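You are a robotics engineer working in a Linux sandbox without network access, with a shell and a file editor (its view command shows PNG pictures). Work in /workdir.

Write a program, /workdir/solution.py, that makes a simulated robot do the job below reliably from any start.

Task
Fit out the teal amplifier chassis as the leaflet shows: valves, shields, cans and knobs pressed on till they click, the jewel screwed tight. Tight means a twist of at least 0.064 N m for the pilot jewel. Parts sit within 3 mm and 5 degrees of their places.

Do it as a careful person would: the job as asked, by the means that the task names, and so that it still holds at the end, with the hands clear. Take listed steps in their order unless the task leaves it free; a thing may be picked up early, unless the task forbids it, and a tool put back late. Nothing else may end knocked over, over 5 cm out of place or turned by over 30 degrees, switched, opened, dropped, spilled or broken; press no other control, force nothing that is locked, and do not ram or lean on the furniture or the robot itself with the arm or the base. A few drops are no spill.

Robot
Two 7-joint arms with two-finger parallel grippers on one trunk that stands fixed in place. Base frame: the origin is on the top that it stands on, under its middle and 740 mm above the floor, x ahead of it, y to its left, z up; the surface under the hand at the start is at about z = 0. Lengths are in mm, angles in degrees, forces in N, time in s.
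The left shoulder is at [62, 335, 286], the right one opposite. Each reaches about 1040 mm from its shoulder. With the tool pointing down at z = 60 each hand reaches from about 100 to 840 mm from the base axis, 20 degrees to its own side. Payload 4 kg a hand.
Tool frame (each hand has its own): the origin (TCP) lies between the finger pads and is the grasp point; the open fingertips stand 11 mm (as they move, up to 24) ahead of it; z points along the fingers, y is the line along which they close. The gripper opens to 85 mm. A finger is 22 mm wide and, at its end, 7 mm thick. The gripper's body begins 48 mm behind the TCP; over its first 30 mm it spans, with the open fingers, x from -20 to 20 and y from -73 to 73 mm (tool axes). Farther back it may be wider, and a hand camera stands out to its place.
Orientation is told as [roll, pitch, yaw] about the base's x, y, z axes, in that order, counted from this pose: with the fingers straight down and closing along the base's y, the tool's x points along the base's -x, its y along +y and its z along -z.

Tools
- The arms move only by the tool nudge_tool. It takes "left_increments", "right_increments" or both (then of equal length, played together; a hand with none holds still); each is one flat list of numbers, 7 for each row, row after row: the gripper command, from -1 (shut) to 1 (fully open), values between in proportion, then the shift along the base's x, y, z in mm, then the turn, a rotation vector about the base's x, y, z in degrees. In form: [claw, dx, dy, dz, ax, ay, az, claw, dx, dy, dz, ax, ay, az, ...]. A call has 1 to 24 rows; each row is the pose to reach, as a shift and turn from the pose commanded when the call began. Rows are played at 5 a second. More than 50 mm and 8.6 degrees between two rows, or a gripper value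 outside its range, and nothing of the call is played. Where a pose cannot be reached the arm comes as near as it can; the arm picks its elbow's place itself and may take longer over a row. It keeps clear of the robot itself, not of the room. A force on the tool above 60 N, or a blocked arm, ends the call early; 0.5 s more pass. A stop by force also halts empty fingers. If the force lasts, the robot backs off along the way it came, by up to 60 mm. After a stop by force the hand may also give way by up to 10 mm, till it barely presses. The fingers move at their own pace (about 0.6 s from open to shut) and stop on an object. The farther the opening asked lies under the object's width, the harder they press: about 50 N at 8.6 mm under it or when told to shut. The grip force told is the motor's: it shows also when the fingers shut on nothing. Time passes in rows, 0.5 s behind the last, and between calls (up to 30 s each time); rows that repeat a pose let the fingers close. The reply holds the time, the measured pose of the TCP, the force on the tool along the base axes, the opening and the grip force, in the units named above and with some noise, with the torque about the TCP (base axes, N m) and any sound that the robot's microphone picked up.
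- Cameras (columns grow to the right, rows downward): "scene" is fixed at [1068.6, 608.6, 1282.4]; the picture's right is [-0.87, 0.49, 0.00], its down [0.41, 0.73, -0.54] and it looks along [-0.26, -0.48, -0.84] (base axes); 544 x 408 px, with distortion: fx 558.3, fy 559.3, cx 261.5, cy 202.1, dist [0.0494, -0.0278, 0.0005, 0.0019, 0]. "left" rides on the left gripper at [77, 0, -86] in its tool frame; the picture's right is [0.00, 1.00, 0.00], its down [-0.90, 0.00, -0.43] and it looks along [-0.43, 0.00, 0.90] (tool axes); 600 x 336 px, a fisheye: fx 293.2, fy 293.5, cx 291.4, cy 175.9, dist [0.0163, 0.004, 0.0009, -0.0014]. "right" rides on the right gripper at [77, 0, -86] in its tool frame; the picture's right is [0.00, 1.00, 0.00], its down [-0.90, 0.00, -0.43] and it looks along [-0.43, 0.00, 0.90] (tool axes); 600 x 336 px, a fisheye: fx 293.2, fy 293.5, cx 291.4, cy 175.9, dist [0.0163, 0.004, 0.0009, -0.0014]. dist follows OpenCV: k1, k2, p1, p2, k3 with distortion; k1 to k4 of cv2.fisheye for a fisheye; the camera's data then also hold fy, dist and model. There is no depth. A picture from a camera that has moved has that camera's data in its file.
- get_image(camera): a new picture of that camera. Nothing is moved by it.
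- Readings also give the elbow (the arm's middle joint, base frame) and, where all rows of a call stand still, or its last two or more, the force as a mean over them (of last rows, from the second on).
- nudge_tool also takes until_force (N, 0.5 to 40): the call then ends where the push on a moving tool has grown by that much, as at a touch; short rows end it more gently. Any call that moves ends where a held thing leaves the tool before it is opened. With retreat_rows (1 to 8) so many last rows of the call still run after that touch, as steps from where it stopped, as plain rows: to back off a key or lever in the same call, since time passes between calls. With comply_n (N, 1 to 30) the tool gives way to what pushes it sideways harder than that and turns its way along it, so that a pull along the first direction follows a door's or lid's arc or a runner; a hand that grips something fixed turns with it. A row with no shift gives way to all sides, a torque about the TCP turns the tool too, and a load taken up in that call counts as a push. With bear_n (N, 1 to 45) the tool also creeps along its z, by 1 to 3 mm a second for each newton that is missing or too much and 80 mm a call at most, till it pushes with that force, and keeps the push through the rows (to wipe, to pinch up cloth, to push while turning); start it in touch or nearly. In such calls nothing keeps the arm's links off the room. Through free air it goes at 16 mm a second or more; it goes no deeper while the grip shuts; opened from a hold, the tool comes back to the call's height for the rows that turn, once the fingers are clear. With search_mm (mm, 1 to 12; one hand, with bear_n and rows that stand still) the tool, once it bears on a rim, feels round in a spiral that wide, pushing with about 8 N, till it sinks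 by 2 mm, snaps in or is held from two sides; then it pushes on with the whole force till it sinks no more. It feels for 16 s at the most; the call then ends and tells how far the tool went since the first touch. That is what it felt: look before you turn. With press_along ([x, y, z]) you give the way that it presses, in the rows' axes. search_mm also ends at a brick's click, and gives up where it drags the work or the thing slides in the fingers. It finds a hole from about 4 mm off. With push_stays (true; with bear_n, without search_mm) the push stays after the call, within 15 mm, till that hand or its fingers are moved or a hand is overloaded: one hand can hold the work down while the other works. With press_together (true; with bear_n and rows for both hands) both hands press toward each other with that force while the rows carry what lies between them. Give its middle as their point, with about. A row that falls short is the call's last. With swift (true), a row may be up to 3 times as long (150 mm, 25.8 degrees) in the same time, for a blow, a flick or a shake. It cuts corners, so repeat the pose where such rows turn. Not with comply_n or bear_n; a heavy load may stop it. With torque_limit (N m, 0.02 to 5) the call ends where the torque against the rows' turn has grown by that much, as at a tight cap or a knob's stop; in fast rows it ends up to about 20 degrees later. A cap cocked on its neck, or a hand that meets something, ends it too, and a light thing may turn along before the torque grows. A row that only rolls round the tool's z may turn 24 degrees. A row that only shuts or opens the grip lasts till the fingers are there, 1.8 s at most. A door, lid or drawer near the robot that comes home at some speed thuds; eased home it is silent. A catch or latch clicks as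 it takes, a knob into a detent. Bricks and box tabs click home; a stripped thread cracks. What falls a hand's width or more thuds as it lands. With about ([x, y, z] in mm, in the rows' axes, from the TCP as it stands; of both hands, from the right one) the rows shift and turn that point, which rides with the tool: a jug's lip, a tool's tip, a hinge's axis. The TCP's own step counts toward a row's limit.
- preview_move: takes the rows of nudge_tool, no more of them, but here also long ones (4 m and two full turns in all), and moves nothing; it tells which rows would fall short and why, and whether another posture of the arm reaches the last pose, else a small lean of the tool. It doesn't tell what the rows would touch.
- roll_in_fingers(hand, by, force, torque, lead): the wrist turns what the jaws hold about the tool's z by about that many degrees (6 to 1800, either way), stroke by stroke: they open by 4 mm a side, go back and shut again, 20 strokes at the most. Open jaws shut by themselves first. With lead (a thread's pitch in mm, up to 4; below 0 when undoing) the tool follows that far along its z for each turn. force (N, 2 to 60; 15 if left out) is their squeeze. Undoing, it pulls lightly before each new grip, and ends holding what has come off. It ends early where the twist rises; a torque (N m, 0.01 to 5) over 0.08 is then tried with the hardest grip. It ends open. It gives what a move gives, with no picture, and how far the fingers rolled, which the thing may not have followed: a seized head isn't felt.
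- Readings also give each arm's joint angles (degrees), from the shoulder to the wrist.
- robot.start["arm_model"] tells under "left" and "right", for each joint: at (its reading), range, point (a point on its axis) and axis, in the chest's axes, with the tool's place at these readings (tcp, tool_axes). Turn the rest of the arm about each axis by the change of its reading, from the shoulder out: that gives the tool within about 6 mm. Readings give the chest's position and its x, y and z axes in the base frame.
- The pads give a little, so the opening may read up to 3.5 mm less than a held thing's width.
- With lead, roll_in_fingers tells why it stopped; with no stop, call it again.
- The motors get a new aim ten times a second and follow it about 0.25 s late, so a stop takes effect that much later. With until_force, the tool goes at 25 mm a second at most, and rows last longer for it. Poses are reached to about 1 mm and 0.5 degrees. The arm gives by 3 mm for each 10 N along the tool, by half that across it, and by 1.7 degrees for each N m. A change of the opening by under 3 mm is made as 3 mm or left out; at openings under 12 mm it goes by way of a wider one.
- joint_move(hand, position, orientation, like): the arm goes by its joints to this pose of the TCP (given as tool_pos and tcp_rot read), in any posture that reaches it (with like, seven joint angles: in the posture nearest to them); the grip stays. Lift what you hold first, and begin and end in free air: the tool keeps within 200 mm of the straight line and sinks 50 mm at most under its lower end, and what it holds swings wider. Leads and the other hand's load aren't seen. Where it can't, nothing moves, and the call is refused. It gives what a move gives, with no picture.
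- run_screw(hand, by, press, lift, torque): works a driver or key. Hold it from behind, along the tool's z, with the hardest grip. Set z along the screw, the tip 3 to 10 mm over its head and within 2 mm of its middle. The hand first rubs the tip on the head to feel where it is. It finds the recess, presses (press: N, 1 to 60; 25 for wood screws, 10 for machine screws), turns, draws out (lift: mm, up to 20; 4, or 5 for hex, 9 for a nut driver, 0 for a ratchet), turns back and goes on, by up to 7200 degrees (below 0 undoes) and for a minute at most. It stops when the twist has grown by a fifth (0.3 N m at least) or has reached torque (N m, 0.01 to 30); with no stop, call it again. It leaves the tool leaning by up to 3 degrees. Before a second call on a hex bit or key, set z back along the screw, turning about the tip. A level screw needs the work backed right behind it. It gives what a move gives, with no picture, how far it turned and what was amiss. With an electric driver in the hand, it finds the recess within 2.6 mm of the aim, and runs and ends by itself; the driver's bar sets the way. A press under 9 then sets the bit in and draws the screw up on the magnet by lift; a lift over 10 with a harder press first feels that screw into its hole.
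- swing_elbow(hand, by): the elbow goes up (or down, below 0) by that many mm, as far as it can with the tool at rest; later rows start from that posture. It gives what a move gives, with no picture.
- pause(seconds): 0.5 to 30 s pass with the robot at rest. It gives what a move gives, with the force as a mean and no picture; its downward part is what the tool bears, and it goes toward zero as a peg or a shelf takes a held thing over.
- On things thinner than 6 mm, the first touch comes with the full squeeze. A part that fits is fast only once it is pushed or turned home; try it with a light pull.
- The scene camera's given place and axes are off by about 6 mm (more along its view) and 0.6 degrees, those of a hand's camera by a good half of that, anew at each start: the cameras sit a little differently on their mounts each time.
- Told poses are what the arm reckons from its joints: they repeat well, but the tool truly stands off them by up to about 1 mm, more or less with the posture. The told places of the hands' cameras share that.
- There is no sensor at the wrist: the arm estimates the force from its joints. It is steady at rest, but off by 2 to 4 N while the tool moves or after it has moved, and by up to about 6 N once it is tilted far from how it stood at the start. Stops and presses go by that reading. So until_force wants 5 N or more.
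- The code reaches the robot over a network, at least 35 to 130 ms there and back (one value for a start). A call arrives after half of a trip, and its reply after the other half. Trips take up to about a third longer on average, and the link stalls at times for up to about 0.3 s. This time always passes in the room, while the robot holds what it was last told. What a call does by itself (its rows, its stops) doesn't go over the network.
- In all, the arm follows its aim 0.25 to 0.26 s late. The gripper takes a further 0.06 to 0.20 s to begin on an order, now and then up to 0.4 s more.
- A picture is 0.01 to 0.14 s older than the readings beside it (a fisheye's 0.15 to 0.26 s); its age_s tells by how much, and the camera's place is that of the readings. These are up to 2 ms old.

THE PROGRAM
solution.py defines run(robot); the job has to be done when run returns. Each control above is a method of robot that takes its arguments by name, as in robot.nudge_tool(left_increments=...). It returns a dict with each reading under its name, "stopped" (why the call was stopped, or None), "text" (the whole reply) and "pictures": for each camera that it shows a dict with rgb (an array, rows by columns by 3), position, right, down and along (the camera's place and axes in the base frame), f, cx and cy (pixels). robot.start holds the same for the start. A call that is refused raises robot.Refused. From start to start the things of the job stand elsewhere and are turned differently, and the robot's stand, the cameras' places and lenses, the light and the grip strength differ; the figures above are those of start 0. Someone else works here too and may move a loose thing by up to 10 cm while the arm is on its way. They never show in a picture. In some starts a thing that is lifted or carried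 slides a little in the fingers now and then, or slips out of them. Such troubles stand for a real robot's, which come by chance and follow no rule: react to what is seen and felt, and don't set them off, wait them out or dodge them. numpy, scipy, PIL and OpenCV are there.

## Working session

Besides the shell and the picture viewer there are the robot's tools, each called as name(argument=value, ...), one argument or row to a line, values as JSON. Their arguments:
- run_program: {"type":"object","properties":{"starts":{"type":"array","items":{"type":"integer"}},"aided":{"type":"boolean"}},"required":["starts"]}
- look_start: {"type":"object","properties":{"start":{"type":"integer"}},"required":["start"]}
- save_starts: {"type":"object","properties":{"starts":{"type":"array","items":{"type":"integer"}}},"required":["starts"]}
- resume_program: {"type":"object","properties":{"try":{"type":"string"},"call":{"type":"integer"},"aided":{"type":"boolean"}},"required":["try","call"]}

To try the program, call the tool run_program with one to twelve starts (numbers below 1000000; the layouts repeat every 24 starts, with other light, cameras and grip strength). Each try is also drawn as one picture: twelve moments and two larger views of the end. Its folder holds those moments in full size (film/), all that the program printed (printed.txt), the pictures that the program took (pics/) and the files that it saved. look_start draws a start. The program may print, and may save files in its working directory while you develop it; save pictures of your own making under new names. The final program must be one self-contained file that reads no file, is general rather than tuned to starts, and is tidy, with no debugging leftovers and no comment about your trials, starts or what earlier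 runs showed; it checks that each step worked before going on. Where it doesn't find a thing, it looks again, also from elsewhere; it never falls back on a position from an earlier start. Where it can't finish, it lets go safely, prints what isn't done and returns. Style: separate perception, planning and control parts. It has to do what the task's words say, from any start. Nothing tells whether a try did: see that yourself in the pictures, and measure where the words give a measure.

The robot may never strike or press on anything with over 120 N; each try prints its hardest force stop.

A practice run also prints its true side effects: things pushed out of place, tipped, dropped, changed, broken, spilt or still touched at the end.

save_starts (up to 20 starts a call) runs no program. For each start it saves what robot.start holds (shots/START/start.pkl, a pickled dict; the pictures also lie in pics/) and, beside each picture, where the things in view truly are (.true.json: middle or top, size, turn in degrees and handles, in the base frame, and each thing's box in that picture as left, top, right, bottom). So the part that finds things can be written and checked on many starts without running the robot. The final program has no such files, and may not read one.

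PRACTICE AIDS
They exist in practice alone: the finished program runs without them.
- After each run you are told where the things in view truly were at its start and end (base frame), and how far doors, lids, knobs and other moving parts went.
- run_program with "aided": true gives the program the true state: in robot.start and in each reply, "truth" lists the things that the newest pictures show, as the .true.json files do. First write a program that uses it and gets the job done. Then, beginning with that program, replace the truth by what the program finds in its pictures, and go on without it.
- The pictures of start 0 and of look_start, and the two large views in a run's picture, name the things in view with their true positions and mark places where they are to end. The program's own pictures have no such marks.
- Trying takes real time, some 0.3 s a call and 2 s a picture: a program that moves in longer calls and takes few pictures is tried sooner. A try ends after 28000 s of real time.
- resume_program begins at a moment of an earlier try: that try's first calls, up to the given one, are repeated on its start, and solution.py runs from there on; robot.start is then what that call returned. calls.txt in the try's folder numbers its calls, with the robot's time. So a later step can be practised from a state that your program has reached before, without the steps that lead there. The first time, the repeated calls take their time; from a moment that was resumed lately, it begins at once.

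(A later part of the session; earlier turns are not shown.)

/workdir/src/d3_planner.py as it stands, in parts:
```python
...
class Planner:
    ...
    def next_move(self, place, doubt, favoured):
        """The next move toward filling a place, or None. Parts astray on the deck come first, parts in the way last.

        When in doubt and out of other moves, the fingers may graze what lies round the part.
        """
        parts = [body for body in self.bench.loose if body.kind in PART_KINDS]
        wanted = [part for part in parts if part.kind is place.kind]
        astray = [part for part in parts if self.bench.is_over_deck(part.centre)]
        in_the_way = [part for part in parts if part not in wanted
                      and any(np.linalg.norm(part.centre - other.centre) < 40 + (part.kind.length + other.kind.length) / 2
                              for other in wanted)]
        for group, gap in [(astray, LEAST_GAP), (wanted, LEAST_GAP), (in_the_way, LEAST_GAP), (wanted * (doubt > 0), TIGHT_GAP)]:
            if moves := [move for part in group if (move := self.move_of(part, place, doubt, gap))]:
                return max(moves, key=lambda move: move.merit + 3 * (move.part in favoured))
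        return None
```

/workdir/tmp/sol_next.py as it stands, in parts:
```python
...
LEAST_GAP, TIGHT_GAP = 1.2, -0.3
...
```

```bash
cd /workdir && cat src/a_models.py src/d2_grasps.py
```

```text
"""Fit out the valve amplifier chassis as its leaflet shows.

The file has five parts: models of the things, perception, planning, control and the job itself.
The table of the segmentation network's weights closes it. Lengths are in mm, angles in degrees,
forces in N. Poses are 4 x 4 matrices in the base frame.
"""
import base64
import collections
import contextlib
import functools
import itertools
import lzma
from dataclasses import dataclass, field

import cv2
import numpy as np
from scipy.optimize import least_squares
from scipy.spatial.transform import Rotation

# ======================================================================================
# Models
# ======================================================================================

UP = np.array([0.0, 0.0, 1.0])
TOOL_DOWN = np.diag([-1.0, 1.0, -1.0])


def unit(v):
    v = np.asarray(v, float)
    return v / np.maximum(np.linalg.norm(v, axis=-1, keepdims=True), 1e-9)


def dot(a, b):
    return np.sum(a * b, axis=-1)


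def grid_of(*choices, repeat=1):
    """All combinations of some choices, one to a row."""
    return np.array(list(itertools.product(*choices, repeat=repeat)), float)


def angle_between(a, b):
    return np.degrees(np.arccos(np.clip(dot(unit(a), unit(b)), -1, 1)))


def wrap(angle):
    return (angle + 180) % 360 - 180


def heading_of(vector):
    return np.degrees(np.arctan2(vector[..., 1], vector[..., 0]))


def turn(axis, angle):
    """Rotation matrices about an axis; the angle may be an array."""
    vectors = np.asarray(angle, float)[..., None] * unit(axis)
    return Rotation.from_rotvec(vectors.reshape(-1, 3), degrees=True).as_matrix().reshape(vectors.shape + (3,))


def turn_vector(rotation):
    return Rotation.from_matrix(rotation).as_rotvec(degrees=True)


def pose_of(position, rotation):
    position, rotation = np.asarray(position, float), np.asarray(rotation, float)
    pose = np.zeros(np.broadcast_shapes(position.shape[:-1], rotation.shape[:-2]) + (4, 4))
    pose[..., :3, :3], pose[..., :3, 3], pose[..., 3, 3] = rotation, position, 1
    return pose


def shifted(pose, offset):
    return pose_of(pose[..., :3, 3] + offset, pose[..., :3, :3])


def apply(pose, points):
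    return np.asarray(points, float) @ np.swapaxes(pose[..., :3, :3], -1, -2) + pose[..., None, :3, 3]


def frame_along(axis):
    """A rotation whose z is the axis and whose y is level."""
    level = np.cross(UP, axis)
    y = unit(level) if np.linalg.norm(level) > 1e-6 else np.array([0.0, 1.0, 0.0])
    return np.stack([np.cross(y, axis), y, axis], axis=-1)


@dataclass(frozen=True, eq=False)
class Kind:
    """A solid of revolution: convex pieces, each a list of (height over the foot, radius)."""
    name: str
    pieces: tuple
    plug: float = 0.0
    hold: tuple = (0.0, 0.0)
    width: float = 0.0

    @property
    def length(self):
        return self.pieces[-1][-1][0]

    @property
    def radius(self):
        return max(r for piece in self.pieces for _, r in piece)


RECTIFIER = Kind("rectifier valve", (((0, 9), (11, 9)), ((11, 16.3), (31, 16.3)),
                                     ((31, 15.6), (67, 15.6), (73, 12.5), (77.5, 7), (79, 2))), 11, (11, 68), 32)
POWER_VALVE = Kind("power valve", (((0, 9), (11, 9)), ((11, 18.5), (31, 18.5)),
                                   ((31, 18), (78, 18), (85, 14.5), (91, 8), (93, 2))), 11, (11, 80), 37)
SMALL_VALVE = Kind("small valve", (((0, 5.5), (7, 5.5)), ((7, 9.8), (45, 9.8), (50, 7.5), (53, 3), (55, 0.8))),
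                   7, (7, 46), 20)
SHIELD = Kind("valve shield", (((0, 13.4), (62, 13.4)),), 0, (0, 62), 27)
CAN = Kind("capacitor can", (((0, 9), (11, 9)), ((11, 15.7), (59, 15.7))), 11, (11, 59), 31.5)
KNOB = Kind("control knob", (((0, 13.3), (3, 13.3)), ((3, 11.6), (20, 10.8))), 0, (3, 20), 24)
JEWEL = Kind("pilot jewel", (((0, 11), (13, 11)), ((13, 9.6), (17, 9.2), (20.5, 5.5), (22, 1))), 0, (0, 15), 23)
BIG_SOCKET = Kind("big socket", (((0, 16.6),),))
SMALL_SOCKET = Kind("small socket", (((0, 11.3),),))
SHAFT = Kind("shaft", (((0, 6), (3, 6)), ((3, 3), (15, 3))))
STUD = Kind("stud", (((0, 10), (3, 10)), ((3, 4.5), (11, 4.5))))
BIG_RING = Kind("big holder ring", (((0, 19), (12, 19)),))
SMALL_RING = Kind("small holder ring", (((0, 15.5), (8, 15.5)),))
LEAD_PLUG = Kind("test lead's plug", (((0, 2.5), (15, 5.5)), ((15, 7.3), (49, 7.3)), ((49, 3.2), (79, 3.2))))
PART_KINDS = (RECTIFIER, POWER_VALVE, SMALL_VALVE, SHIELD, CAN, KNOB, JEWEL)
KINDS = PART_KINDS + (BIG_SOCKET, SMALL_SOCKET, SHAFT, STUD, BIG_RING, SMALL_RING, LEAD_PLUG)
MOUNT_FOOT = {BIG_SOCKET: 69.0, SMALL_SOCKET: 65.0, SHAFT: 57.0, STUD: 57.0}


@dataclass(eq=False)
class Body:
    """A thing of some kind in its place; the axis runs from its foot to its top."""
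    kind: Kind
    centre: np.ndarray
    axis: np.ndarray = field(default_factory=UP.copy)
    sureness: float = 0.0
    evidence: int = 0

    def at(self, height):
        return self.centre + (np.asarray(height, float)[..., None] - self.kind.length / 2) * self.axis

    @property
    def tilt(self):
        return float(angle_between(self.axis, UP))

    @property
    def rests_flat(self):
        return self.tilt < 1.5 or abs(self.tilt - 90) < 1.5 and self.kind.length > 2 * self.kind.radius

    @property
    def frame(self):
        return pose_of(self.centre, frame_along(self.axis))

    def span(self, direction):
        """The body's extent along its axis or across it, whichever is nearer to a direction."""
        return self.kind.length if abs(self.axis @ direction) > 0.7 else 2 * self.kind.radius

    def overlaps(self, other):
        """Whether two bodies lie so deep in each other that they cannot both be there."""
        own, others = (body.at(np.linspace(0.25, 0.75, 7) * body.kind.length) for body in (self, other))
        return np.linalg.norm(own[:, None] - others, axis=-1).min() < 0.6 * (self.kind.radius + other.kind.radius)

    def moved(self, pose):
        return Body(self.kind, apply(pose, [self.centre])[0], pose[:3, :3] @ self.axis)


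def level_pose(x, y, yaw):
    return pose_of(np.stack(np.broadcast_arrays(x, y, 0.0), axis=-1), turn(UP, yaw))


def standing(kind, foot):
    return Body(kind, np.asarray(foot, float) + UP * kind.length / 2)


def lying(kind, point, heading):
    return Body(kind, np.asarray(point, float) + UP * kind.width / 2, turn(UP, heading)[:, 0])


class Obstacles:
    """Boxes, given as (pose, half size), and bodies, with the distance of spheres from them."""

    def __init__(self, boxes=(), bodies=()):
        self.solids = [(pose, np.asarray(half, float)) for pose, half in boxes]
        for body in bodies:
            for piece in body.kind.pieces:
                low, high = piece[0][0], piece[-1][0]
                self.solids.append((pose_of(body.at((low + high) / 2), frame_along(body.axis)),
                                    np.array([max(r for _, r in piece), (high - low) / 2])))

    def distances(self, centres, radii, enough=15.0):
        """Each sphere's distance from the nearest solid, up to `enough`."""
        points = np.ascontiguousarray(centres.reshape(-1, 3).T, np.float32)
        radii = np.broadcast_to(radii, centres.shape[:-1]).astype(np.float32).ravel()
        result = np.full(len(radii), enough, np.float32)
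        low, high = (points - radii).min(axis=1, initial=np.inf), (points + radii).max(axis=1, initial=-np.inf)
        for pose, half in self.solids:
            middle, bound = pose[:3, 3], abs(pose[:3, :3]) @ (half if len(half) == 3 else half[[0, 0, 1]]) + enough
            if np.all(middle + bound > low) and np.all(middle - bound < high):
                near = np.flatnonzero(points[2] - radii < np.float32(middle[2] + bound[2]))
                for k in (0, 1):
                    near = near[abs(points[k, near] - middle[k]) - radii[near] < bound[k]]
                local = abs(pose[:3, :3].T @ (points[:, near] - middle[:, None]))
                out = (local if len(half) == 3 else np.array([np.hypot(*local[:2]), local[2]])) - half[:, None]
                distance = np.linalg.norm(np.maximum(out, 0), axis=0) + np.minimum(out.max(axis=0), 0)
                result[near] = np.minimum(result[near], distance - radii[near])
        return result.reshape(centres.shape[:-1])

    def gap(self, poses, spheres, enough=15.0):
        """For each pose, the least distance of the spheres (x, y, z, radius) that ride with it."""
        batches = np.array_split(poses.reshape(-1, 4, 4), poses.size // 20000 + 1)
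        gaps = [self.distances(apply(batch, spheres[:, :3]), spheres[:, 3], enough).min(axis=-1) for batch in batches]
        return np.concatenate(gaps).reshape(poses.shape[:-2])


BOARD_TOP = 12.0
DECK_TOP = 57.0
# Boxes of the chassis in its own frame, as (middle, half size): the deck and two transformers.
CHASSIS_BOXES = (((0, 0, 34.5), (185, 100, 22.5)), ((-139, 68, 84.5), (32, 23, 27.5)), ((148.5, 68, 84.5), (25, 23, 27.5)))


@dataclass(frozen=True)
class Place:
    """A place on the deck: the part that goes there, the mount that takes it, and the seated foot's height."""
    kind: Kind
    mount: Kind
    xy: tuple
    seat: float

    @property
    def rim(self):
        """How high over its seat the part stands when it misses the mount's mouth."""
        return MOUNT_FOOT[self.mount] + self.mount.length - self.seat

    @property
    def seated(self):
        return standing(self.kind, (*self.xy, self.seat))


SMALL_XY = ((0, 2), (62, 2), (124, 2))
LEAFLET_STEPS = (
    (Place(RECTIFIER, BIG_SOCKET, (-56, 66), 58),) + tuple(Place(POWER_VALVE, BIG_SOCKET, (x, 66), 58) for x in (12, 80)),
    tuple(Place(SMALL_VALVE, SMALL_SOCKET, xy, 58) for xy in SMALL_XY),
    tuple(Place(SHIELD, SMALL_SOCKET, xy, 57) for xy in SMALL_XY),
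    tuple(Place(CAN, BIG_SOCKET, (x, -4), 58) for x in (-140, -72)),
    (Place(JEWEL, STUD, (-140, -66), 59.5),) + tuple(Place(KNOB, SHAFT, (x, -62), 60) for x in (-50, 12, 74, 136)),
)
PART_COUNT = sum(map(len, LEAFLET_STEPS))
MOUNTS = {place.xy: standing(place.mount, (*place.xy, MOUNT_FOOT[place.mount])) for step in LEAFLET_STEPS for place in step}

# The board in its own frame: half its size and the rings that it carries.
BOARD_HALF = (158.0, 380.0, 6.0)
BOARD_RINGS = [standing(BIG_RING if y < 0 or (x, y) == (-115, 260) else SMALL_RING, (x, y, BOARD_TOP))
               for x in (-115, -40) for y in (-335, -260, 260, 335)]
LEAFLET_HALF, LEAFLET_LEAN = (6.0, 211.0, 148.5), 27.0
# A test lead's cable lies flat on the table, but rises toward each plug within a box of this half size.
LEAD_THICKNESS, LEAD_RISE_HALF = 4.0, (27.0, 8.0, 10.0)

FULL_OPENING = 85.0
PAD_LENGTH = 37.5
PAD_HALF_WIDTH = 11.0
CAMERA_IN_TOOL = pose_of([77, 0, -86], np.array([[0, 1, 0], [-0.9029, 0, -0.4298], [-0.4298, 0, 0.9029]]).T)


def tip_ahead(opening):
    """How far the fingertips stand ahead of the TCP; the fingers swing on 57 mm links."""
    return 24.3 - 57 + np.sqrt(57 ** 2 - (opening / 2 - 5.4) ** 2)


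ROLLS = pose_of(np.zeros(3), turn(UP, np.arange(0, 360, 15)))
HOVER = 45.0
SLIM_MARGIN, WIDE_MARGIN = 6.0, 16.0
SAFE_DEPTH = 5.0
LEAST_GAP, TIGHT_GAP = 1.2, -0.3


@functools.cache
def grips_of(kind):
    """Tool poses in a part's frame that hold it across its axis, and how firm, deep and balanced each hold is."""
    lean, height, past = grid_of(range(-165, 181, 15), np.linspace(*kind.hold, 7), (-1, 2, 5, 10)).T
    rotations, tip = turn([0, 1, 0], lean) @ TOOL_DOWN, tip_ahead(kind.width)
    grips = pose_of(UP * (height - kind.length / 2)[:, None] - rotations[:, :, 2] * (tip - past)[:, None], rotations)
    heights = np.arange(*kind.hold) + 0.5 - kind.length / 2
    line = apply(np.linalg.inv(grips), heights[:, None] * UP)
    touched = (abs(line[..., 0]) < PAD_HALF_WIDTH - 1) & (line[..., 2] < tip - 1) & (line[..., 2] > tip - PAD_LENGTH)
    length = touched.sum(axis=1)
    offset = abs(touched @ heights) / np.maximum(length, 1)
    shallowness = np.maximum(SAFE_DEPTH - np.max(touched * (tip - line[..., 2]), axis=1), 0)
    room = Obstacles(bodies=[Body(kind, np.zeros(3))]).gap(grips, hand_spheres(2 * kind.radius + SLIM_MARGIN))
    usable = (length >= 7) & (room > 1.5)
    return grips[usable], (4 * np.minimum(length / min(20, len(heights) - 4), 1) - offset / 12 - 1.5 * shallowness)[usable]


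def end_grips_of(kind):
    """Tool poses in a part's frame that hold it by its two ends, and how firm each hold is."""
    flip, past, beside = grid_of((-90, 90), (3, 5, 8), (-7, -4, 0, 4, 7)).T
    rotations = turn([1, 0, 0], flip)
    positions = rotations[:, :, 0] * beside[:, None] - rotations[:, :, 2] * (tip_ahead(kind.length) - past)[:, None]
    return pose_of(positions, rotations), past / 4 - abs(beside) / 5


def widest_opening(part, pose, obstacles, margin):
    """The widest opening, up to a margin round a part, for which the hand is about as clear as it can be."""
    openings = np.minimum(part.span(pose[:3, 1]) + np.linspace(margin, SLIM_MARGIN, 7), FULL_OPENING)
    gaps = np.array([obstacles.gap(pose, hand_spheres(opening), 4) for opening in openings])
    return openings[np.argmax(gaps > gaps.max() - 0.8)]


def sidestepped(part, grasp, obstacles):
    """A grasp of a part that lies on its side, moved a little along the closing line if that gives a finger more room."""
    if max(abs(part.axis[2]), abs(part.axis @ grasp[:3, 1])) > 0.7:
        return grasp
    grasps = shifted(grasp, np.outer((0, -1.3, 1.3), grasp[:3, 1]))
    gaps = obstacles.gap(grasps, hand_spheres(2 * part.kind.radius + SLIM_MARGIN), 4)
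    return grasps[np.argmax(gaps > gaps.max() - 0.6)]


class Holds:
    """How well each arm can hold a body in its place with each of some grips, and the tool poses for that."""

    def __init__(self, body, grips, obstacles, hover=HOVER, sides=tuple(SHOULDERS), least_gap=LEAST_GAP):
        self.body, self.merit, self.poses = body, {}, {}
        poses = body.frame @ ROLLS[:, None] @ grips
        lean, slant = angle_between(poses[..., :3, 2], -UP), abs(poses[..., 2, 1])
        ease = {side: np.minimum(Posture(side, poses).ease, Posture(side, shifted(poses, UP * hover)).ease) for side in sides}
        left = (lean < 68) & (slant < 0.72) & (np.max(list(ease.values()), axis=0) > 0)
        span = body.span(poses[0, 0, :3, 1])
        slim, gaps = hand_spheres(span + SLIM_MARGIN), np.zeros((3,) + lean.shape)
        left[left] = obstacles.gap(poses[left], slim[slim[:, 3] < 1], 2) > least_gap
        gaps[0, left] = obstacles.gap(poses[left], slim, 4)
        left &= gaps[0] > least_gap
        left[left] = is_open_above(poses[left], slim[slim[:, 3] > 7], obstacles)
        wide = hand_spheres(span + WIDE_MARGIN)
        gaps[1, left] = obstacles.gap(poses[left], wide[wide[:, 3] < 4], 4)
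        gaps[2, left] = obstacles.gap(poses[left], slim[slim[:, 3] > 4], 10)
        room = gaps[0] / 2.5 + np.maximum(gaps[1], 0) / 4 + (gaps[2] - 10) / 6
        for side in sides:
            able, limb_room = left & (ease[side] > 0), np.full(lean.shape, -np.inf)
            limb_room[able] = limb_gap(side, poses[able], obstacles, 30)
            merit = room + (limb_room - 30) / 8 + np.minimum(ease[side], 15) / 8 - (lean / 45) ** 2 - 5 * slant
            merit[limb_room <= least_gap] = -np.inf
            self.merit[side], self.poses[side] = merit.max(axis=0), poses[merit.argmax(axis=0), np.arange(len(grips))]

    def link(self, other, bonus=0):
        """The best way to carry the body from this place to the other's: (merit, side, grip's number)."""
        totals = {side: merit + other.merit[side] + bonus for side, merit in self.merit.items()}
        return max((total.max(), side, int(total.argmax())) for side, total in totals.items())


def tool_for(held, goal, tool):
    """The tool pose, turned as little as may be from the present one, that brings a held body to a goal."""
    axis = tool[:3, :3] @ held.axis
    rotation = turn(np.cross(axis, goal.axis), angle_between(axis, goal.axis)) @ tool[:3, :3]
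    return pose_of(goal.centre - rotation @ held.centre, rotation)


def plan_press(part, obstacles):
    """The arm, the tool pose and the opening with which the fingertips rest on a standing part's top, or None."""
    opening, leans = 0.6 * part.kind.width, np.arange(-40, 41, 8)
    heights, radii = np.transpose(part.kind.pieces[-1])
    top = np.interp(-opening / 2, -radii, heights) if radii[-1] < opening / 2 else heights[-1]
    rotations = turn([0, 1, 0], leans) @ TOOL_DOWN
    edges = np.column_stack([-np.sign(leans) * PAD_HALF_WIDTH, 0 * leans, np.full(len(leans), tip_ahead(opening))])
    holds = Holds(part, pose_of(UP * (top - part.kind.length / 2) - dot(rotations, edges[:, None]), rotations), obstacles)
    merit, side, grip = holds.link(holds)
    return (side, holds.poses[side][grip], opening) if merit > -np.inf else None


def plan_strokes(part, obstacles):
    """How to screw a standing part: the arm, the tool pose at the start of each stroke and the stroke's angle, or None.

    A leaning tool rolls about another axis than the part's, so its strokes are short.
    """
    spheres, options = hand_spheres(part.kind.width + 12), []
    for lean, stroke in itertools.product(range(-21, 22, 3), (90, 60, 40, 24, 12)):
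        if stroke * lean ** 2 < 5500:
            rotation = turn([0, 1, 0], lean) @ TOOL_DOWN
            grip = pose_of(part.at(4 + abs(lean) / 6) - part.centre - rotation[:, 2] * tip_ahead(part.kind.width), rotation)
            poses = part.frame @ ROLLS[:, None] @ grip @ pose_of(np.zeros(3), turn(UP, np.linspace(-stroke / 2, stroke / 2, 7)))
            gaps = obstacles.gap(poses, spheres[spheres[:, 3] > 4], 8).min(axis=1)
            for side in SHOULDERS:
                ease = np.minimum(Posture(side, poses).ease, Posture(side, shifted(poses, UP * 20)).ease).min(axis=1)
                merits = np.where((gaps > 2) & (ease > 0), gaps + np.minimum(ease, 10) / 3 + stroke / 15 - abs(lean), -np.inf)
                options.append((merits.max(), side, poses[merits.argmax(), 0], stroke))
    best = max(options, key=lambda option: option[0])
    return best[1:] if best[0] > -np.inf else None


class MouthSearch:
    """The dabs of a part's foot on its mount, and where to dab next. Heights are counted from the seat.

    A socket draws a plug in from some way off, but may let it sink only a little before the catch. So a plug that
    lies a little low and does not click is dabbed aside once, to feel how high the rim is. A shield that is far off is nudged
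    toward the mouth by the valve inside it.
    """

    OFFSETS = grid_of(np.arange(-6, 6.1, 0.25), repeat=2)

    def __init__(self, place):
        self.place, self.dabs, self.nudges = place, [], []
        self.reach = 1.0 if place.kind is CAN else 1.6 if place.kind.plug else 0.8

    @property
    def rim(self):
        felt = max((height for _, _, height in self.dabs[-4:]), default=-np.inf)
        if self.place.kind.plug and len(self.dabs) > 1:
            return min(felt, self.place.rim + 4)
        return np.clip(felt, self.place.rim, self.place.rim + 4)

    @property
    def clearance(self):
        return max(self.rim, self.place.rim) + 4

    def is_low(self, height):
        return height < self.rim - 1.8

    def is_in(self, height):
        if self.place.kind.plug:
            return height < self.rim - (0.45 * (self.place.rim - 3) if len(self.dabs) > 1 else 5.5)
        return height < self.rim - 0.45 * self.place.rim

    def next_spot(self, aim, sideways):
        if len(self.dabs) == 1 and self.is_low(self.dabs[0][2]):
            return aim + 4.5 * unit(sideways)
        spots, chance = aim + self.OFFSETS, (1 + np.sum(self.OFFSETS ** 2, axis=1) / 5) ** -3
        for tried, ended, height in self.dabs:
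            away = np.linalg.norm(spots - np.array([tried, ended])[:, None], axis=-1) / self.reach
            chance *= 1 + 1e4 * np.exp(-8 * away[1] ** 2) if self.is_in(height) else 1 - 0.95 * np.exp(-away.min(axis=0) ** 4)
        for tried, direction in self.nudges:
            chance *= np.where((spots - tried) @ direction > 1, 1, 0.05)
        return spots[np.argmax(chance)]
```

```bash
cd /workdir && cat tmp/ed.py && python3 - <<'E'
import re
p='src/d3_planner.py'; s=open(p).read()
old="""        for group, gap in [(astray, LEAST_GAP), (wanted, LEAST_GAP), (in_the_way, LEAST_GAP), (wanted * (doubt > 0), TIGHT_GAP)]:
"""
new="""        hemmed_in = wanted if doubt else []
        for group, gap in ((astray, LEAST_GAP), (wanted, LEAST_GAP), (in_the_way, LEAST_GAP), (hemmed_in, TIGHT_GAP)):
"""
assert old in s
open(p,'w').write(s.replace(old,new))
E
cat src/b5_bench.py src/b4_fit.py
```

```text
def sub(f,a,b):
    f=f if '/' in f else '/workdir/src/'+f
    s=open(f).read();assert s.count(a)==1,(f,a,s.count(a));open(f,'w').write(s.replace(a,b))
def between(f,a,b,new):
    f=f if '/' in f else '/workdir/src/'+f
    s=open(f).read();assert s.count(a)==1,(f,a,s.count(a));i=s.index(a);j=s.index(b,i+1) if b else len(s);open(f,'w').write(s[:i]+new+s[j:])


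def settle(body, views):
    """A body that nearly stands on one of its ends or lies on the table, the board or the deck is taken to do so exactly."""
    for level in (0, BOARD_TOP, DECK_TOP):
        spot = (*body.centre[:2], level)
        on_end = Body(body.kind, standing(body.kind, spot).centre, np.copysign(UP, body.axis[2]))
        for ideal, turns in ((on_end, 0.01), (lying(body.kind, spot, heading_of(body.axis)), 10)):
            if abs(ideal.centre[2] - body.centre[2]) < 2.2 and angle_between(ideal.axis, body.axis) < 450 / body.kind.length:
                fitted = fit_body(ideal, views, (3, 3, 0.01, 0.01, turns), reaches=(2.5,))[0]
                return Body(body.kind, fitted.centre, fitted.axis, body.sureness, body.evidence)
    return body


def find_leaflet(views):
    """The box of the leaflet, which leans back from an edge on the table."""
    shares = grid_of([0], *[(-1.12, -0.92, -0.4, 0, 0.4, 0.92, 1.12)] * 2)
    signs = np.where(abs(shares).max(axis=1) < 1, 1, -1)
    lean = pose_of(np.zeros(3), turn([0, 1, 0], -LEAFLET_LEAN)) @ pose_of(UP * LEAFLET_HALF[2], np.eye(3))
    trials = grid_of(range(150, 850, 40), range(-400, 401, 50), range(-80, 81, 10))
    for step in (12, 4, 1.5, 0):
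        poses = level_pose(*trials.T) @ lean
        points, votes = apply(poses, shares * LEAFLET_HALF), 0
        for view in views:
            chance, shown = view.sample(view.chance_of("leaflet"), points)
            votes = votes + (shown * (chance - 0.3 * (signs > 0))) @ signs
        trials = trials[np.argmax(votes)] + grid_of(range(-3, 4), repeat=3) * [step, step, step / 4]
    return [(poses[np.argmax(votes)], LEAFLET_HALF)] if votes.max() > 12 else []


def find_cloth(views):
    """Boxes, strip by strip and layer upon layer, round the space that the views show to be filled with cloth."""
    columns = grid_of(range(60, 1000, 10), range(-700, 700, 10))
    boxes = []
    for height in range(15, 230, 30):
        points = np.column_stack([columns, np.full(len(columns), height)])
        chances, shown = np.array([view.sample(view.chance_of("cloth"), points) for view in views]).transpose(1, 0, 2)
        columns = columns[(chances * shown).sum(axis=0) > np.maximum(0.75 * shown.sum(axis=0), 1.3)]
        for strip in np.unique(columns[:, 0] // 20):
            members = columns[columns[:, 0] // 20 == strip]
            low, high = members.min(axis=0), members.max(axis=0)
            boxes.append((pose_of((*(low + high) / 2, height), np.eye(3)), (*(high - low) / 2 + 9, 22)))
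    return boxes


class Bench:
    """What is known of the workplace: the poses of chassis and board, the scenery, the loose things and the fitted parts."""

    def __init__(self, cameras):
        self.chassis, self.board, self.tracker = None, None, Tracker(cameras)
        self.scenery, self.loose, self.fitted = [], [], []

    @property
    def part_count(self):
        return len(self.fitted) + sum(body.kind in PART_KINDS for body in self.loose)

    def seat(self, place):
        return place.seated.moved(self.chassis)

    def is_over_deck(self, point):
        local = apply(np.linalg.inv(self.chassis), [point])[0]
        return local[2] > DECK_TOP and np.all(abs(local[:2]) < CHASSIS_BOXES[0][1][:2])

    def part_in(self, place):
        """The loose part that stands in the mouth of a place's mount, or None."""
        offsets = {part: part.centre - self.seat(place).centre for part in self.loose if part.kind is place.kind}
        return next((part for part, offset in offsets.items() if np.hypot(*offset[:2]) < 5 and offset[2] < 5), None)

    def landmarks(self):
        """What shows at each of the chassis' places, in its own frame."""
        return list({**MOUNTS, **{place.xy: place.seated for place in self.fitted}}.values())

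    def chassis_boxes(self):
        return [(self.chassis @ pose_of(middle, np.eye(3)), half) for middle, half in CHASSIS_BOXES]

    def obstacles(self, without=None, floor=True):
        boxes = self.chassis_boxes() + self.scenery
        if floor:
            boxes += [(pose_of((0, 0, LEAD_THICKNESS - 500), np.eye(3)), (2000, 2000, 500)),
                      (shifted(self.board, UP * BOARD_HALF[2]), BOARD_HALF)]
            boxes += [(level_pose(*plug.at(-25)[:2], heading_of(plug.axis)), LEAD_RISE_HALF)
                      for plug in self.loose if plug.kind is LEAD_PLUG]
        bodies = [body.moved(self.chassis) for body in self.landmarks()] + [ring.moved(self.board) for ring in BOARD_RINGS]
        return Obstacles(boxes, bodies + [body for body in self.loose if body is not without])

    def locate_chassis(self, views):
        """Find the chassis in views of the whole bench. False if it doesn't show."""
        chassis, landmarks = find_layout(self.landmarks(), views)
        if landmarks >= 7:
            self.compare_chassis(fit_layout(chassis, self.landmarks(), views)[0])
        return landmarks >= 7

    def compare_chassis(self, pose):
        """Take a rough pose of the chassis for true if it is far from the one that has been tracked."""
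        middles = [body.centre for body in MOUNTS.values()]
        if self.chassis is None or np.median(np.linalg.norm(apply(pose, middles) - apply(self.chassis, middles), axis=1)) > 4.5:
            self.chassis = pose
            self.tracker.loosen(Tracker.NUDGE)

    def track_chassis(self, view, reaches=(8, 3, 1.5)):
        self.chassis = self.tracker.correct(self.chassis, self.landmarks(), view, reaches)

    def locate_furniture(self, views):
        """Find the board and the scenery in views of the whole bench. False if the board doesn't show."""
        board, rings = find_layout(BOARD_RINGS, views)
        if rings >= 4:
            self.board, self.scenery = fit_layout(board, BOARD_RINGS, views)[0], find_leaflet(views) + find_cloth(views)
        return rings >= 4

    def loosen_near(self, poses, spheres):
        """Count as loose again the fitted parts that some spheres may have touched; of two in one place, the outer one."""
        outer = [place for place in {place.xy: place for place in self.fitted}.values()
                 if place.kind is not JEWEL and not any(map(self.seat(place).overlaps, self.loose))]
        gaps = [Obstacles(bodies=[self.seat(place)]).gap(poses, spheres, 40).min() for place in outer]
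        for place, gap in zip(outer, gaps):
            if gap < max(min(gaps), 0) + 10:
                self.fitted.remove(place)
                self.loose.append(self.seat(place))

    def refit_chassis(self, view):
        """Refine the chassis' pose by a close view. False if the view shows that the chassis stands far from it."""
        pose, explained = fit_layout(self.chassis, self.landmarks(), [view], (12, 6, 2.5))
        landmarks = [body.moved(pose) for body in self.landmarks()]
        bare, shown = view.sample(view.chance_of("background"), [body.centre for body in landmarks])
        traced = sum(len(view.outline_near(body, 12)) for body in landmarks)
        if bare[shown].sum() > 0.3 * shown.sum() + 0.7 or explained < 0.4 * traced - 10:
            return False
        if explained > max(0.75 * traced, 100):
            self.compare_chassis(pose)
        self.track_chassis(view)
        return True

    def check_fitted(self, views):
        """Strike out the fitted parts whose mounts the views show to be bare."""
        for place in list(self.fitted):
            mouth = MOUNTS[place.xy].moved(self.chassis).at(place.mount.length)
            chances = [chance for chance, shown in (view.sample(view.chance_of(place.mount), mouth) for view in views) if shown]
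            if sum(chance > 0.7 for chance in chances) >= max(2, 0.3 * len(chances)):
                self.fitted.remove(place)

    def _backing(self, body, views):
        """For each view that shows a body's place, how well it bears the body out."""
        points = body.at(np.array([0.3, 0.5, 0.7]) * body.kind.length)
        screen, result = Obstacles(self.chassis_boxes() + self.scenery), []
        for view in views:
            chance, shown = view.sample(view.part_chance if body.kind in PART_KINDS else view.chance_of(body.kind), points)
            sight = body.centre + np.arange(15, 150, 8)[:, None] * unit(view.eye - body.centre)
            if shown[1] and screen.distances(sight, 0).min() > 0:
                result.append(chance[shown].mean())
        return result

    def update(self, views):
        """Take in the loose things that the views show, and forget those that they show to be gone. Returns the former."""
        sightings = [s for view in views for s in view.sightings
                     if s.kind in (*PART_KINDS, LEAD_PLUG) and np.linalg.norm(s.at_height(60) - view.eye) < view.range]
        taken = [body.moved(self.chassis) for body in self.landmarks() if body.kind in PART_KINDS]
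        found = []
        for group in match_sightings(sightings):
            body = settle(body_from(group, [s.view for s in group]), [s.view for s in group])
            backing = self._backing(body, views)
            rivals = [other for other in taken if (body.kind, other.kind) != (SHIELD, SMALL_VALVE)] + found
            if body.evidence > 30 and backing and np.mean(backing) > 0.55 and not any(map(body.overlaps, rivals)):
                found.append(body)
        for old in self.loose:
            for body in filter(old.overlaps, found):
                if body.kind is old.kind:
                    body.sureness += np.clip(old.sureness, 0, 0.7) * (body.axis @ old.axis)
                    body.axis, body.sureness = np.copysign(1, body.sureness) * body.axis, abs(body.sureness)
        kept = [(old, self._backing(old, views)) for old in self.loose if not any(map(old.overlaps, found))]
        self.loose = found + [old for old, backing in kept if len(backing) < 2 or max(backing) > 0.5]
        return found


Fit = collections.namedtuple("Fit", "values explained covariance")


def fit_outlines(build, spread, views, reaches=(6, 2.5)):
    """Fit the values, from zero, for which the bodies of build(values) match the outlines in the views.

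    The spread tells how far each value is expected to be from zero. The fit tells how many outline points it explains.
    """
    fit = Fit(np.zeros(len(spread)), 0, None)
    for reach in reaches:
        traced = [[view.outline_near(body, reach) for view in views] for body in build(fit.values)]
        count = sum(len(rays) for per_view in traced for rays in per_view)

        def misfit(trial):
            bodies, poses = build(trial), [view.pose for view in views]
            gaps = [outline_gap(body, np.repeat([pose[:3, 3] for pose in poses], [len(rays) for rays in per_view], axis=0),
                                np.concatenate([rays @ pose[:3, :3].T for rays, pose in zip(per_view, poses)]))
                    for body, per_view in zip(bodies, traced)]
            gaps = np.concatenate(gaps) / (reach / 5)
            return np.concatenate([np.sign(gaps) * np.sqrt(np.log1p(gaps ** 2)) * reach / 5, trial / spread])

        if count < 8:
            return Fit(fit.values, 0, None)
        result = least_squares(misfit, fit.values, x_scale=spread, ftol=1e-3, max_nfev=12)
        fit = Fit(result.x, int(np.sum(abs(result.fun[:count]) < 0.7)), np.linalg.inv(result.jac.T @ result.jac))
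    return fit


def fit_body(body, views, spread=(6, 6, 6, 20, 20), **options):
    """A body fitted to its outlines, and the number of points that it explains."""
    frame = frame_along(body.axis)

    def build(values):
        return [Body(body.kind, body.centre + values[:3], unit(frame @ [*np.radians(values[3:]), 1]))]

    fit = fit_outlines(build, np.array(spread, float), views, **options)
    return build(fit.values)[0], fit.explained


def meeting_point(sightings):
    """The point nearest to the sightings' rays, and its largest distance from one of them."""
    across = np.array([np.eye(3) - np.outer(s.ray, s.ray) for s in sightings])
    eyes = np.array([s.view.eye for s in sightings])
    point = np.linalg.lstsq(across.sum(axis=0), np.einsum("nij,nj->i", across, eyes), rcond=None)[0]
    return point, np.linalg.norm(np.einsum("nij,nj->ni", across, point - eyes), axis=1).max()


def match_sightings(sightings):
    """Group the sightings of one thing from different views, the best borne out groups first."""
    eyes, rays = np.array([s.view.eye for s in sightings]), np.array([s.ray for s in sightings])
    shares = unit([s.cells for s in sightings])
    groups = []
    for i, j in itertools.combinations(range(len(sightings)), 2):
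        if shares[i] @ shares[j] < 0.4 or sightings[i].view is sightings[j].view or angle_between(rays[i], rays[j]) < 10:
            continue
        point, miss = meeting_point([sightings[i], sightings[j]])
        if miss < 5 and 0 < point[2] < 125:
            misses = np.linalg.norm(np.cross(point - eyes, rays), axis=1)
            near = [k for k in np.argsort(-misses) if misses[k] < 8 and shares[k] @ (shares[i] + shares[j]) > 0.6]
            group = list({sightings[k].view: k for k in near}.values())
            groups.append((np.sum(1 - misses[group] / 12) - max(point[2] - 35, 0) / 200, group))
    free, result = set(range(len(sightings))), []
    for _, group in sorted(groups, reverse=True):
        if len(group) > 1 and free.issuperset(group):
            free -= set(group)
            result.append([sightings[k] for k in group])
    return result


def body_from(group, views):
    """The body that a group of sightings shows; its `sureness` tells how clear it is which end is its foot."""
    kind = KINDS[int(np.argmax(sum(s.cells for s in group)))]
    centre, voted = meeting_point(group)[0], sum(s.axis for s in group)
    start = Body(kind, centre, unit(voted))
    if np.linalg.norm(voted) < 0.75 * len(group):
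        trials = [start] + [Body(kind, centre, turn(UP, yaw)[:, 0]) for yaw in range(0, 180, 20)]
        start = max(trials, key=lambda trial: sum(len(view.outline_near(trial, 2.5, 1000)) for view in views))
    body, explained = fit_body(start, views)
    if body.axis @ voted < 0:
        body, explained = fit_body(Body(kind, body.centre, -body.axis), views)
    body.sureness, body.evidence = float(body.axis @ voted), explained
    return body


def find_layout(template, views):
    """The level pose in which most of a template's bodies are sighted, and how many of them are."""
    heights = {body.kind: body.centre[2] for body in template}
    sightings = [s for view in views for s in view.sightings if s.kind in heights and s.ray[2] < -0.45]
    if len(sightings) < 2:
        return None, 0
    points = np.array([s.at_height(heights[s.kind])[:2] for s in sightings])
    own = np.array([body.centre[:2] for body in template])
    alike = np.array([[s.kind is body.kind for body in template] for s in sightings])
    best = (0, None, None)
    for yaw in range(0, 360, 2):
        origins = (points[:, None] - own @ turn(UP, yaw)[:2, :2].T)[alike]
        support = np.maximum(1 - np.sum((origins[:, None] - origins) ** 2, axis=-1) / 14 ** 2, 0)
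        k = np.argmax(support.sum(axis=1))
        if support[k].sum() > best[0]:
            best = (support[k].sum(), level_pose(*np.average(origins, 0, support[k]), yaw), support[k] > 0)
    return best[1], len(set(np.nonzero(alike)[1][best[2]]))


def fit_layout(pose, template, views, reaches=(8, 4, 2)):
    """A template's level pose, refined, and the number of outline points that it explains."""
    def build(values):
        return [body.moved(pose @ level_pose(*values)) for body in template]

    fit = fit_outlines(build, np.array([5, 5, 2]), views, reaches)
    return pose @ level_pose(*fit.values), fit.explained


class Tracker:
    """A Kalman filter for the chassis' level pose and the mounts of the two cameras, fed with close views of the chassis.

    A view tells where its camera is in relation to the chassis. The arm's own reckoning is a little off, differently
    in each posture, and the chassis creeps as it is worked on.
    """

    MOUNT_SPREAD, ARM_SPREAD = np.repeat((4, 0.8), 3), np.repeat((0.6, 0.18), 3)
    CREEP, NUDGE = 0.1, 5.0

    def __init__(self, cameras):
        self.cameras = cameras
        self.covariance = np.diag(np.concatenate([np.zeros(3), self.MOUNT_SPREAD, self.MOUNT_SPREAD]) ** 2)

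    def loosen(self, distance):
        """Allow for the chassis having moved by about some distance."""
        self.covariance[:3, :3] += np.diag([distance, distance, distance / 4]) ** 2

    def correct(self, chassis, landmarks, view, reaches):
        """The chassis' pose after taking in a view; the cameras' mounts are corrected on the way."""
        seen = np.linalg.inv(view.pose) @ chassis

        def build(values):
            return [body.moved(view.pose @ np.linalg.inv(small_pose(values)) @ seen) for body in landmarks]

        fit = fit_outlines(build, 1.5 * self.MOUNT_SPREAD, [view], reaches)
        if fit.explained < 50:
            return chassis
        effect = np.zeros((6, 3))
        effect[:3, :2], effect[:3, 2], effect[3:, 2] = seen[:3, :2], np.radians(np.cross(seen[:3, 3], seen[:3, 2])), seen[:3, 2]
        effect = np.hstack([-effect] + [np.eye(6) * (camera is view.camera) for camera in self.cameras])
        noise = fit.covariance + np.diag(self.ARM_SPREAD ** 2)
        self.loosen(self.CREEP)
        gain = self.covariance @ effect.T @ np.linalg.inv(effect @ self.covariance @ effect.T + noise)
        self.covariance -= gain @ effect @ self.covariance
        shift, *corrections = np.split(gain @ fit.values, (3, 9))
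        for camera, correction in zip(self.cameras, corrections):
            camera.mount = camera.mount @ small_pose(correction)
        return chassis @ level_pose(*shift)


def centred_in_hand(body, tool):
    """A body in the tool's frame, once the closing fingers have drawn it to their middle."""
    local = body.moved(np.linalg.inv(tool))
    return Body(body.kind, local.centre * [1, 0, 1], unit(local.axis * ([0, 1, 0] if abs(local.axis[1]) > 0.7 else [1, 0, 1])))


def find_slide(part, view):
    """How far a held part has slid down from where it is thought to be; 0 unless the view shows that clearly."""
    drops = np.arange(-2, 27, 2)
    support = np.array([len(view.outline_near(Body(part.kind, part.centre - UP * drop, part.axis), 1.8, 1000)) for drop in drops])
    lower = drops >= 4
    return drops[lower][np.argmax(support[lower])] if support[lower].max() > 1.3 * support[~lower].max() + 15 else 0
```

```bash
cd /workdir && cat src/b1_camera.py src/b2_network.py src/b3_view.py; head -c 900 src/z_weights.py; echo; tail -c 300 src/z_weights.py
```

```text
# ======================================================================================
# Perception
# ======================================================================================

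def small_pose(values):
    """A pose from a shift and a rotation vector."""
    return pose_of(values[:3], Rotation.from_rotvec(values[3:], degrees=True).as_matrix())


class Fisheye:
    """The lens of a hand camera; points and rays are in the camera's axes."""

    def __init__(self, picture):
        self.focal = np.array([picture["f"], picture["fy"]])
        self.middle = np.array([picture["cx"], picture["cy"]])
        self.terms = np.append(picture["dist"][::-1], 1)

    def project(self, points):
        off_axis = np.arctan2(np.linalg.norm(points[..., :2], axis=-1), points[..., 2])
        bent = off_axis * np.polyval(self.terms, off_axis ** 2)
        return unit(points[..., :2]) * bent[..., None] * self.focal + self.middle

    def rays(self, pixels):
        flat = (pixels - self.middle) / self.focal
        off_axis = bent = np.linalg.norm(flat, axis=-1, keepdims=True)
        for _ in range(5):
            off_axis = bent / np.polyval(self.terms, off_axis ** 2)
        return np.concatenate([unit(flat) * np.sin(off_axis), np.cos(off_axis)], axis=-1)


def finger_mask(lens, mount, opening, shape, load=None):
    """The pixels that the hand's own fingers may cover, and a load between them (in the tool's frame)."""
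    tip, half = tip_ahead(opening), opening / 2
    blocks = ([(x, half + y, tip - back) for x in (-12, 12) for y, back in ((-0.5, -1), (8, -1), (15, 7), (-0.5, 39), (15, 39))],
              [(x, half + y, tip - back) for x in (-15, 15) for y, back in ((-1, 36), (16, 32), (30, 42), (32, 56), (0, 56))],
              [(x, y, z) for x in (-20, 20) for y, z in ((half - 1, tip - 38), (half + 12, tip - 38), (4, -70), (30, -70))],
              [(x, y, z) for x in (-12, 12) for y, z in ((half + 28, tip - 42), (half, tip - 50), (30, -80),
                                                         (62 + opening / 7, -62 - opening / 5))])
    if load:
        half_size = np.add([load.kind.radius, load.kind.radius, load.kind.length / 2], 4)
        blocks += (apply(load.frame, grid_of((-1, 1), repeat=3) * half_size),)
    mask = np.zeros(shape, np.uint8)
    for block in blocks:
        for side in (1, -1):
            corners = apply(np.linalg.inv(CAMERA_IN_TOOL @ mount), np.array(block) * [1, side, 1])
            cv2.fillConvexPoly(mask, cv2.convexHull(np.round(lens.project(corners)).astype(np.int32)), 1)
    return cv2.dilate(mask, np.ones((5, 5))) > 0


# The network is a small U-net. A layer adds to its input ("same"), halves the picture ("down") or
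# doubles it ("up"), and has so many filters, each of which is used in four quarter turns.
LAYERS = (("same", 8), ("down", 12), ("same", 12), ("down", 16), ("same", 16), ("down", 20), ("same", 20), ("same", 20),
          ("up", 16), ("same", 16), ("up", 12), ("same", 12), ("up", 8), ("same", 8), ("same", 8))
CLASSES = ("background",) + KINDS + ("leaflet", "cloth")


@functools.cache
def network_filters():
    """The filters and biases: of the first layer, of LAYERS, and of the four outputs from coarse to fine."""
    widths = [8] + [width for _, width in LAYERS]
    shapes = [(4, 4, 3, 1, 8)] + [(3, 3, a, 4, b) for a, b in itertools.pairwise(widths)]
    shapes += [(1, 1, width, 4, len(CLASSES) + 3) for width in (20, 16, 12, 8)]
    data, offset, filters = lzma.decompress(base64.b85decode("".join(WEIGHTS.split()))), 0, []
    for shape in shapes:
        numbers = np.frombuffer(data, "<f4", 1 + shape[-1], offset)
        steps = np.frombuffer(data, np.int8, int(np.prod(shape)), offset + numbers.nbytes)
        offset += numbers.nbytes + steps.nbytes
        copies = [np.rot90(np.roll(steps.reshape(shape) * numbers[0], k, 3), k) for k in range(4)]
        filters.append((np.stack(copies, axis=-1).reshape(*shape[:2], -1, 4 * shape[-1]), np.repeat(numbers[1:], 4)))
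    return filters


def convolve(maps, weights, bias, stride=1):
    padded = np.pad(maps, ((1, 1), (1, 1), (0, 0)))
    rows, columns = maps.shape[:2]
    result = np.tile(bias, (rows // stride, columns // stride, 1))
    for i, j in np.ndindex(weights.shape[:2]):
        result += padded[i:i + rows:stride, j:j + columns:stride] @ weights[i, j]
    return result


def read_out(fields):
    """Output fields, each in four quarter turns, as plain levels and, from the last two, the two parts of two arrows."""
    fields = fields.reshape(*fields.shape[:-1], -1, 4)
    arrows = (fields[..., -2:, [0, 3]] - fields[..., -2:, [2, 1]]) / 2
    return np.concatenate([fields[..., :-2, :].mean(axis=-1), arrows[..., 0, :], arrows[..., 1, :]], axis=-1)


def segment(rgb):
    """For each cell of 2 x 2 pixels: the chance of each class, the way to its thing's middle and that thing's axis."""
    filters = network_filters()
    outputs = iter(filters[-4:])
    maps, skipped, total = convolve((np.sqrt(rgb / np.float32(255)) - 0.6) * 4, *filters[0], stride=2), [], 0
    for (step, _), layer in zip(LAYERS, filters[1:]):
        active = np.maximum(maps, 0)
        if step == "same":
            maps = maps + convolve(active, *layer)
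        elif step == "down":
            skipped.append(maps)
            maps = convolve(cv2.resize(active, None, fx=0.5, fy=0.5), *layer)
        else:
            total = cv2.resize(total + active @ read_out(next(outputs)[0][0, 0]), None, fx=2, fy=2)
            maps = skipped.pop() + convolve(active, *layer).repeat(2, axis=0).repeat(2, axis=1)
    weights, bias = next(outputs)
    total += np.maximum(maps, 0) @ read_out(weights[0, 0]) + read_out(bias)
    odds = np.exp(total[..., :-5] - total[..., :-5].max(axis=-1, keepdims=True))
    return odds / odds.sum(axis=-1, keepdims=True), total[..., -4:-2] * 8, total[..., [-2, -1, -5]]


PIXELS_PER_MM = 1.5


@dataclass(eq=False)
class Camera:
    """A hand camera. The mount is its true pose in its told one."""
    mount: np.ndarray = field(default_factory=lambda: np.eye(4))


@dataclass(eq=False)
class Sighting:
    """A thing in one view: its cells by kind, the ray to its middle and its axis (short where unsure)."""
    view: "View"
    cells: np.ndarray
    local_ray: np.ndarray
    local_axis: np.ndarray

    @property
    def kind(self):
        return KINDS[int(np.argmax(self.cells))]

    @property
    def ray(self):
        return self.view.pose[:3, :3] @ self.local_ray

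    @property
    def axis(self):
        return self.view.pose[:3, :3] @ self.local_axis

    def at_height(self, z):
        return self.view.eye + self.ray * (z - self.view.eye[2]) / min(self.ray[2], -0.01)


class View:
    """What the network finds in a hand camera's picture of things that lie at about some distance."""

    def __init__(self, picture, camera, opening, distance, load=None):
        self.camera, self.lens, self.range = camera, Fisheye(picture), 1.7 * distance
        axes = np.column_stack([picture["right"], picture["down"], picture["along"]])
        self.told = pose_of(picture["position"], Rotation.from_matrix(axes).as_matrix())
        rgb = np.ascontiguousarray(picture["rgb"])
        scale = min(PIXELS_PER_MM * distance / picture["f"], 1.4)
        size = [16 * round(pixels * scale / 16) for pixels in rgb.shape[1::-1]]
        method = cv2.INTER_AREA if scale < 0.9 else cv2.INTER_LINEAR
        chances, to_middle, axes = segment(cv2.resize(rgb, size, interpolation=method))
        self.cell = 2 * np.divide(rgb.shape[1::-1], size)
        hidden = finger_mask(self.lens, camera.mount, opening, rgb.shape[:2], load) | (cv2.blur(rgb, (5, 5)).max(axis=-1) < 3)
        self.clear = cv2.resize(hidden.astype(np.float32), chances.shape[1::-1], interpolation=cv2.INTER_AREA) == 0
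        self.clear[[0, -1]] = self.clear[:, [0, -1]] = False
        cells = np.dstack(np.indices(self.clear.shape)[::-1])
        self.part_chance = chances[..., 1:1 + len(PART_KINDS)].sum(axis=-1)
        fixture_chance = chances[..., 1:1 + len(KINDS)].sum(axis=-1) - self.part_chance
        self.sightings, self.outlines = [], {}
        for loose, chance, usable in ((True, self.part_chance, self.clear),
                                      (False, fixture_chance, self.clear & (self.part_chance < 0.3))):
            inside = usable & (chance > 0.5)
            self.sightings += self._group((cells + to_middle)[inside], chances[inside], axes[inside])
            self.outlines[loose] = self._trace(chance, usable, cells, cells + to_middle)
        self.percent = np.round(100 * chances).astype(np.uint8)

    @property
    def pose(self):
        return self.told @ self.camera.mount

    @property
    def eye(self):
        return self.pose[:3, 3]

    def _rays(self, cells):
        return self.lens.rays((cells + 0.5) * self.cell - 0.5)

    def _group(self, votes, chances, axes):
        """Things are where many cells agree on a middle."""
        margin = 12
        heap = np.zeros(np.add(self.clear.shape, 2 * margin), np.float32)
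        np.add.at(heap, tuple(np.clip(np.round(votes[:, ::-1]).astype(int) + margin, 0, np.subtract(heap.shape, 1)).T), 1)
        heap = cv2.GaussianBlur(heap, (0, 0), 2)
        peaks = np.argwhere((heap == cv2.dilate(heap, np.ones((9, 9)))) & (heap > 0.35))[:, ::-1] - margin
        if not len(peaks):
            return []
        distances = np.linalg.norm(votes[:, None] - peaks, axis=-1)
        sightings = []
        for k in range(len(peaks)):
            members = (distances.argmin(axis=1) == k) & (distances[:, k] < 7)
            if members.sum() >= 12:
                ray = self._rays(np.median(votes[members], axis=0))
                to_ray = turn(np.cross(UP, ray), angle_between(UP, ray))
                sightings.append(Sighting(self, chances[members, 1:1 + len(KINDS)].sum(axis=0), ray,
                                          to_ray @ axes[members].mean(axis=0)))
        return sightings

    def _trace(self, chance, usable, cells, votes):
        """Rays to where the chance passes one half, and to the middle of the thing that each point belongs to."""
        points, middles = [], []
        for a, b in itertools.permutations((slice(1, None), slice(None, -1))):
            for inner, outer in ((a, b), ((slice(None), a), (slice(None), b))):
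                edge = usable[inner] & usable[outer] & (chance[inner] > 0.5) & (chance[outer] <= 0.5)
                share = (chance[inner][edge] - 0.5) / (chance[inner][edge] - chance[outer][edge])
                points.append(cells[inner][edge] + share[:, None] * (cells[outer][edge] - cells[inner][edge]))
                middles.append(votes[inner][edge])
        return self._rays(np.concatenate(points)), self._rays(np.concatenate(middles))

    def sample(self, values, points):
        """A map's values where points appear, and whether each point is within range and in the picture's clear part."""
        local = (np.asarray(points) - self.eye) @ self.pose[:3, :3]
        cells = np.clip((self.lens.project(local) + 0.5) / self.cell, 0, np.subtract(self.clear.shape[::-1], 1)).astype(int)
        rows, columns = cells[..., 1], cells[..., 0]
        return values[rows, columns], self.clear[rows, columns] & (np.linalg.norm(local, axis=-1) < self.range)

    def chance_of(self, name):
        return self.percent[..., CLASSES.index(name)] / np.float32(100)

    def outline_near(self, body, reach, most=70):
        """Rays (camera axes) of the outline points that belong to a body and lie within reach of its outline."""
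        rays, middles = self.outlines[body.kind in PART_KINDS]
        local = body.moved(np.linalg.inv(self.pose))
        rays = rays[np.linalg.norm(middles * np.linalg.norm(local.centre) - local.centre, axis=1)
                    < reach + 6 + body.kind.length / 6]
        rays = rays[abs(outline_gap(local, np.zeros(3), rays)) < reach]
        return rays[np.linspace(0, len(rays) - 1, min(len(rays), most)).astype(int)]


def outline_gap(body, eyes, rays):
    """How far each ray passes outside a body's outline; below 0 it meets the body."""
    around = np.linspace(0, 2 * np.pi, 32, endpoint=False)
    across = unit(np.cross(rays, body.axis + 1e-6))
    lengthwise = np.cross(rays, across)
    foot = body.at(0) - eyes
    beside = dot(across, foot)[:, None] * np.cos(around) + dot(lengthwise, foot)[:, None] * np.sin(around)
    rise = (lengthwise @ body.axis)[:, None] * np.sin(around)
    girth = np.sqrt(np.maximum(1 - rise ** 2, 0))
    extents = [functools.reduce(np.maximum, (height * rise + radius * girth for height, radius in piece))
               for piece in body.kind.pieces]
    return np.min([-(beside + extent).min(axis=1) for extent in extents], axis=0)


# The network's weights in steps of a size per layer, packed by LZMA and written in base 85.
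WEIGHTS = """
{Wp48S^xk9=GL@E0stWa8~^|S5YJf5;j0Yq{r~^~Hdqm#n}yO1na<zQ3yr5<6iE;^9w*1BmOkTvtb>|ZR55d^;6LISqe+W=bU8iDqD)~=;Fh_z9&+~Dt2{4z
TCOMm{8uI5z%*UR8~20F0u0iDxp9o&@&-MhnADdNGo5>epyF**R9m`oSh1r>oYsxUqtIug{!G<St35=>2KqWqk>yQ7b2a+f6<m}_4R4ou*~#)OB?UX{71RFR
G-lC*cFSfGYL(HlIfg=4=TkixhmLL8M)GNf&~%Z!*i$exwworBDna<c{MWb#n*ds9uKMHQZHFgoyq>Q_&r3@Dn8YuSCCz_Ti_?<)di(H~Jn6{6xnMInH)o(4
fMbJ*fP=<2cjmqZwg^c|O74M_a0+>uFpy{kQC-}HI-6AvZkp6Fv^IqGuFm`?qs7VIr^HM(!QzOH9YOy#sMfwA+O`j52MjLaQ^n%_e;&(L;(IJq2PB0Xw+%XI
6e4st1Xqa}!zz-`(4UVK`z+N|<ok#|f<GU*u{#=pjM4_SKTIbm1FV?6WDfFa!|e7!M%SA2d=kq1kxW<7KTACMVRMZQ(LHJmp+nJ<bZzw^>qM+R0CpI4YQBy?
fS|m)9P0axrfC{8LtY5mYINJL>whB?6T#s>Ud??@!%|fEtM1VidHNL?a;Bp|)1?SL$D{F{(+$Q8=ML7KHQcCL;Z@>0xC*NarpBgYgd0*m)p}~`d14UFVN@3g
@D*M{_f)`xQ`b7hFs>DR)fs7saiu6&1qmyP@&ktDXibb~0_NgFFGT0@xHx+TS7*2#
A*ajgoX@16}n;R+gs*DJ|Ispw=7bq=RU@iiij$hg^92q{(nJ>arfJ
Tq`Ma0FCY2+Hxq;nk;w-eeZpllst5wLL!WoQpUd75Zcw23x65yX1T()r)MsULFV~4`Lv$--Mqq{9NJRD7N5ET3mo89=hcY0SMyDk!c!)oIBgbHf45?B--|4o
vto1Q33XUoCZu|R>ZfnQvo7Q{EfLandCod8lL1V{8?4!ioBpvS8vVQ~ft^J{i4`=!b1}{J9oPu~00000r*8}HgPjSm00Fu01K|Az<%2S(vBYQl0ssI200dcD
"""
```

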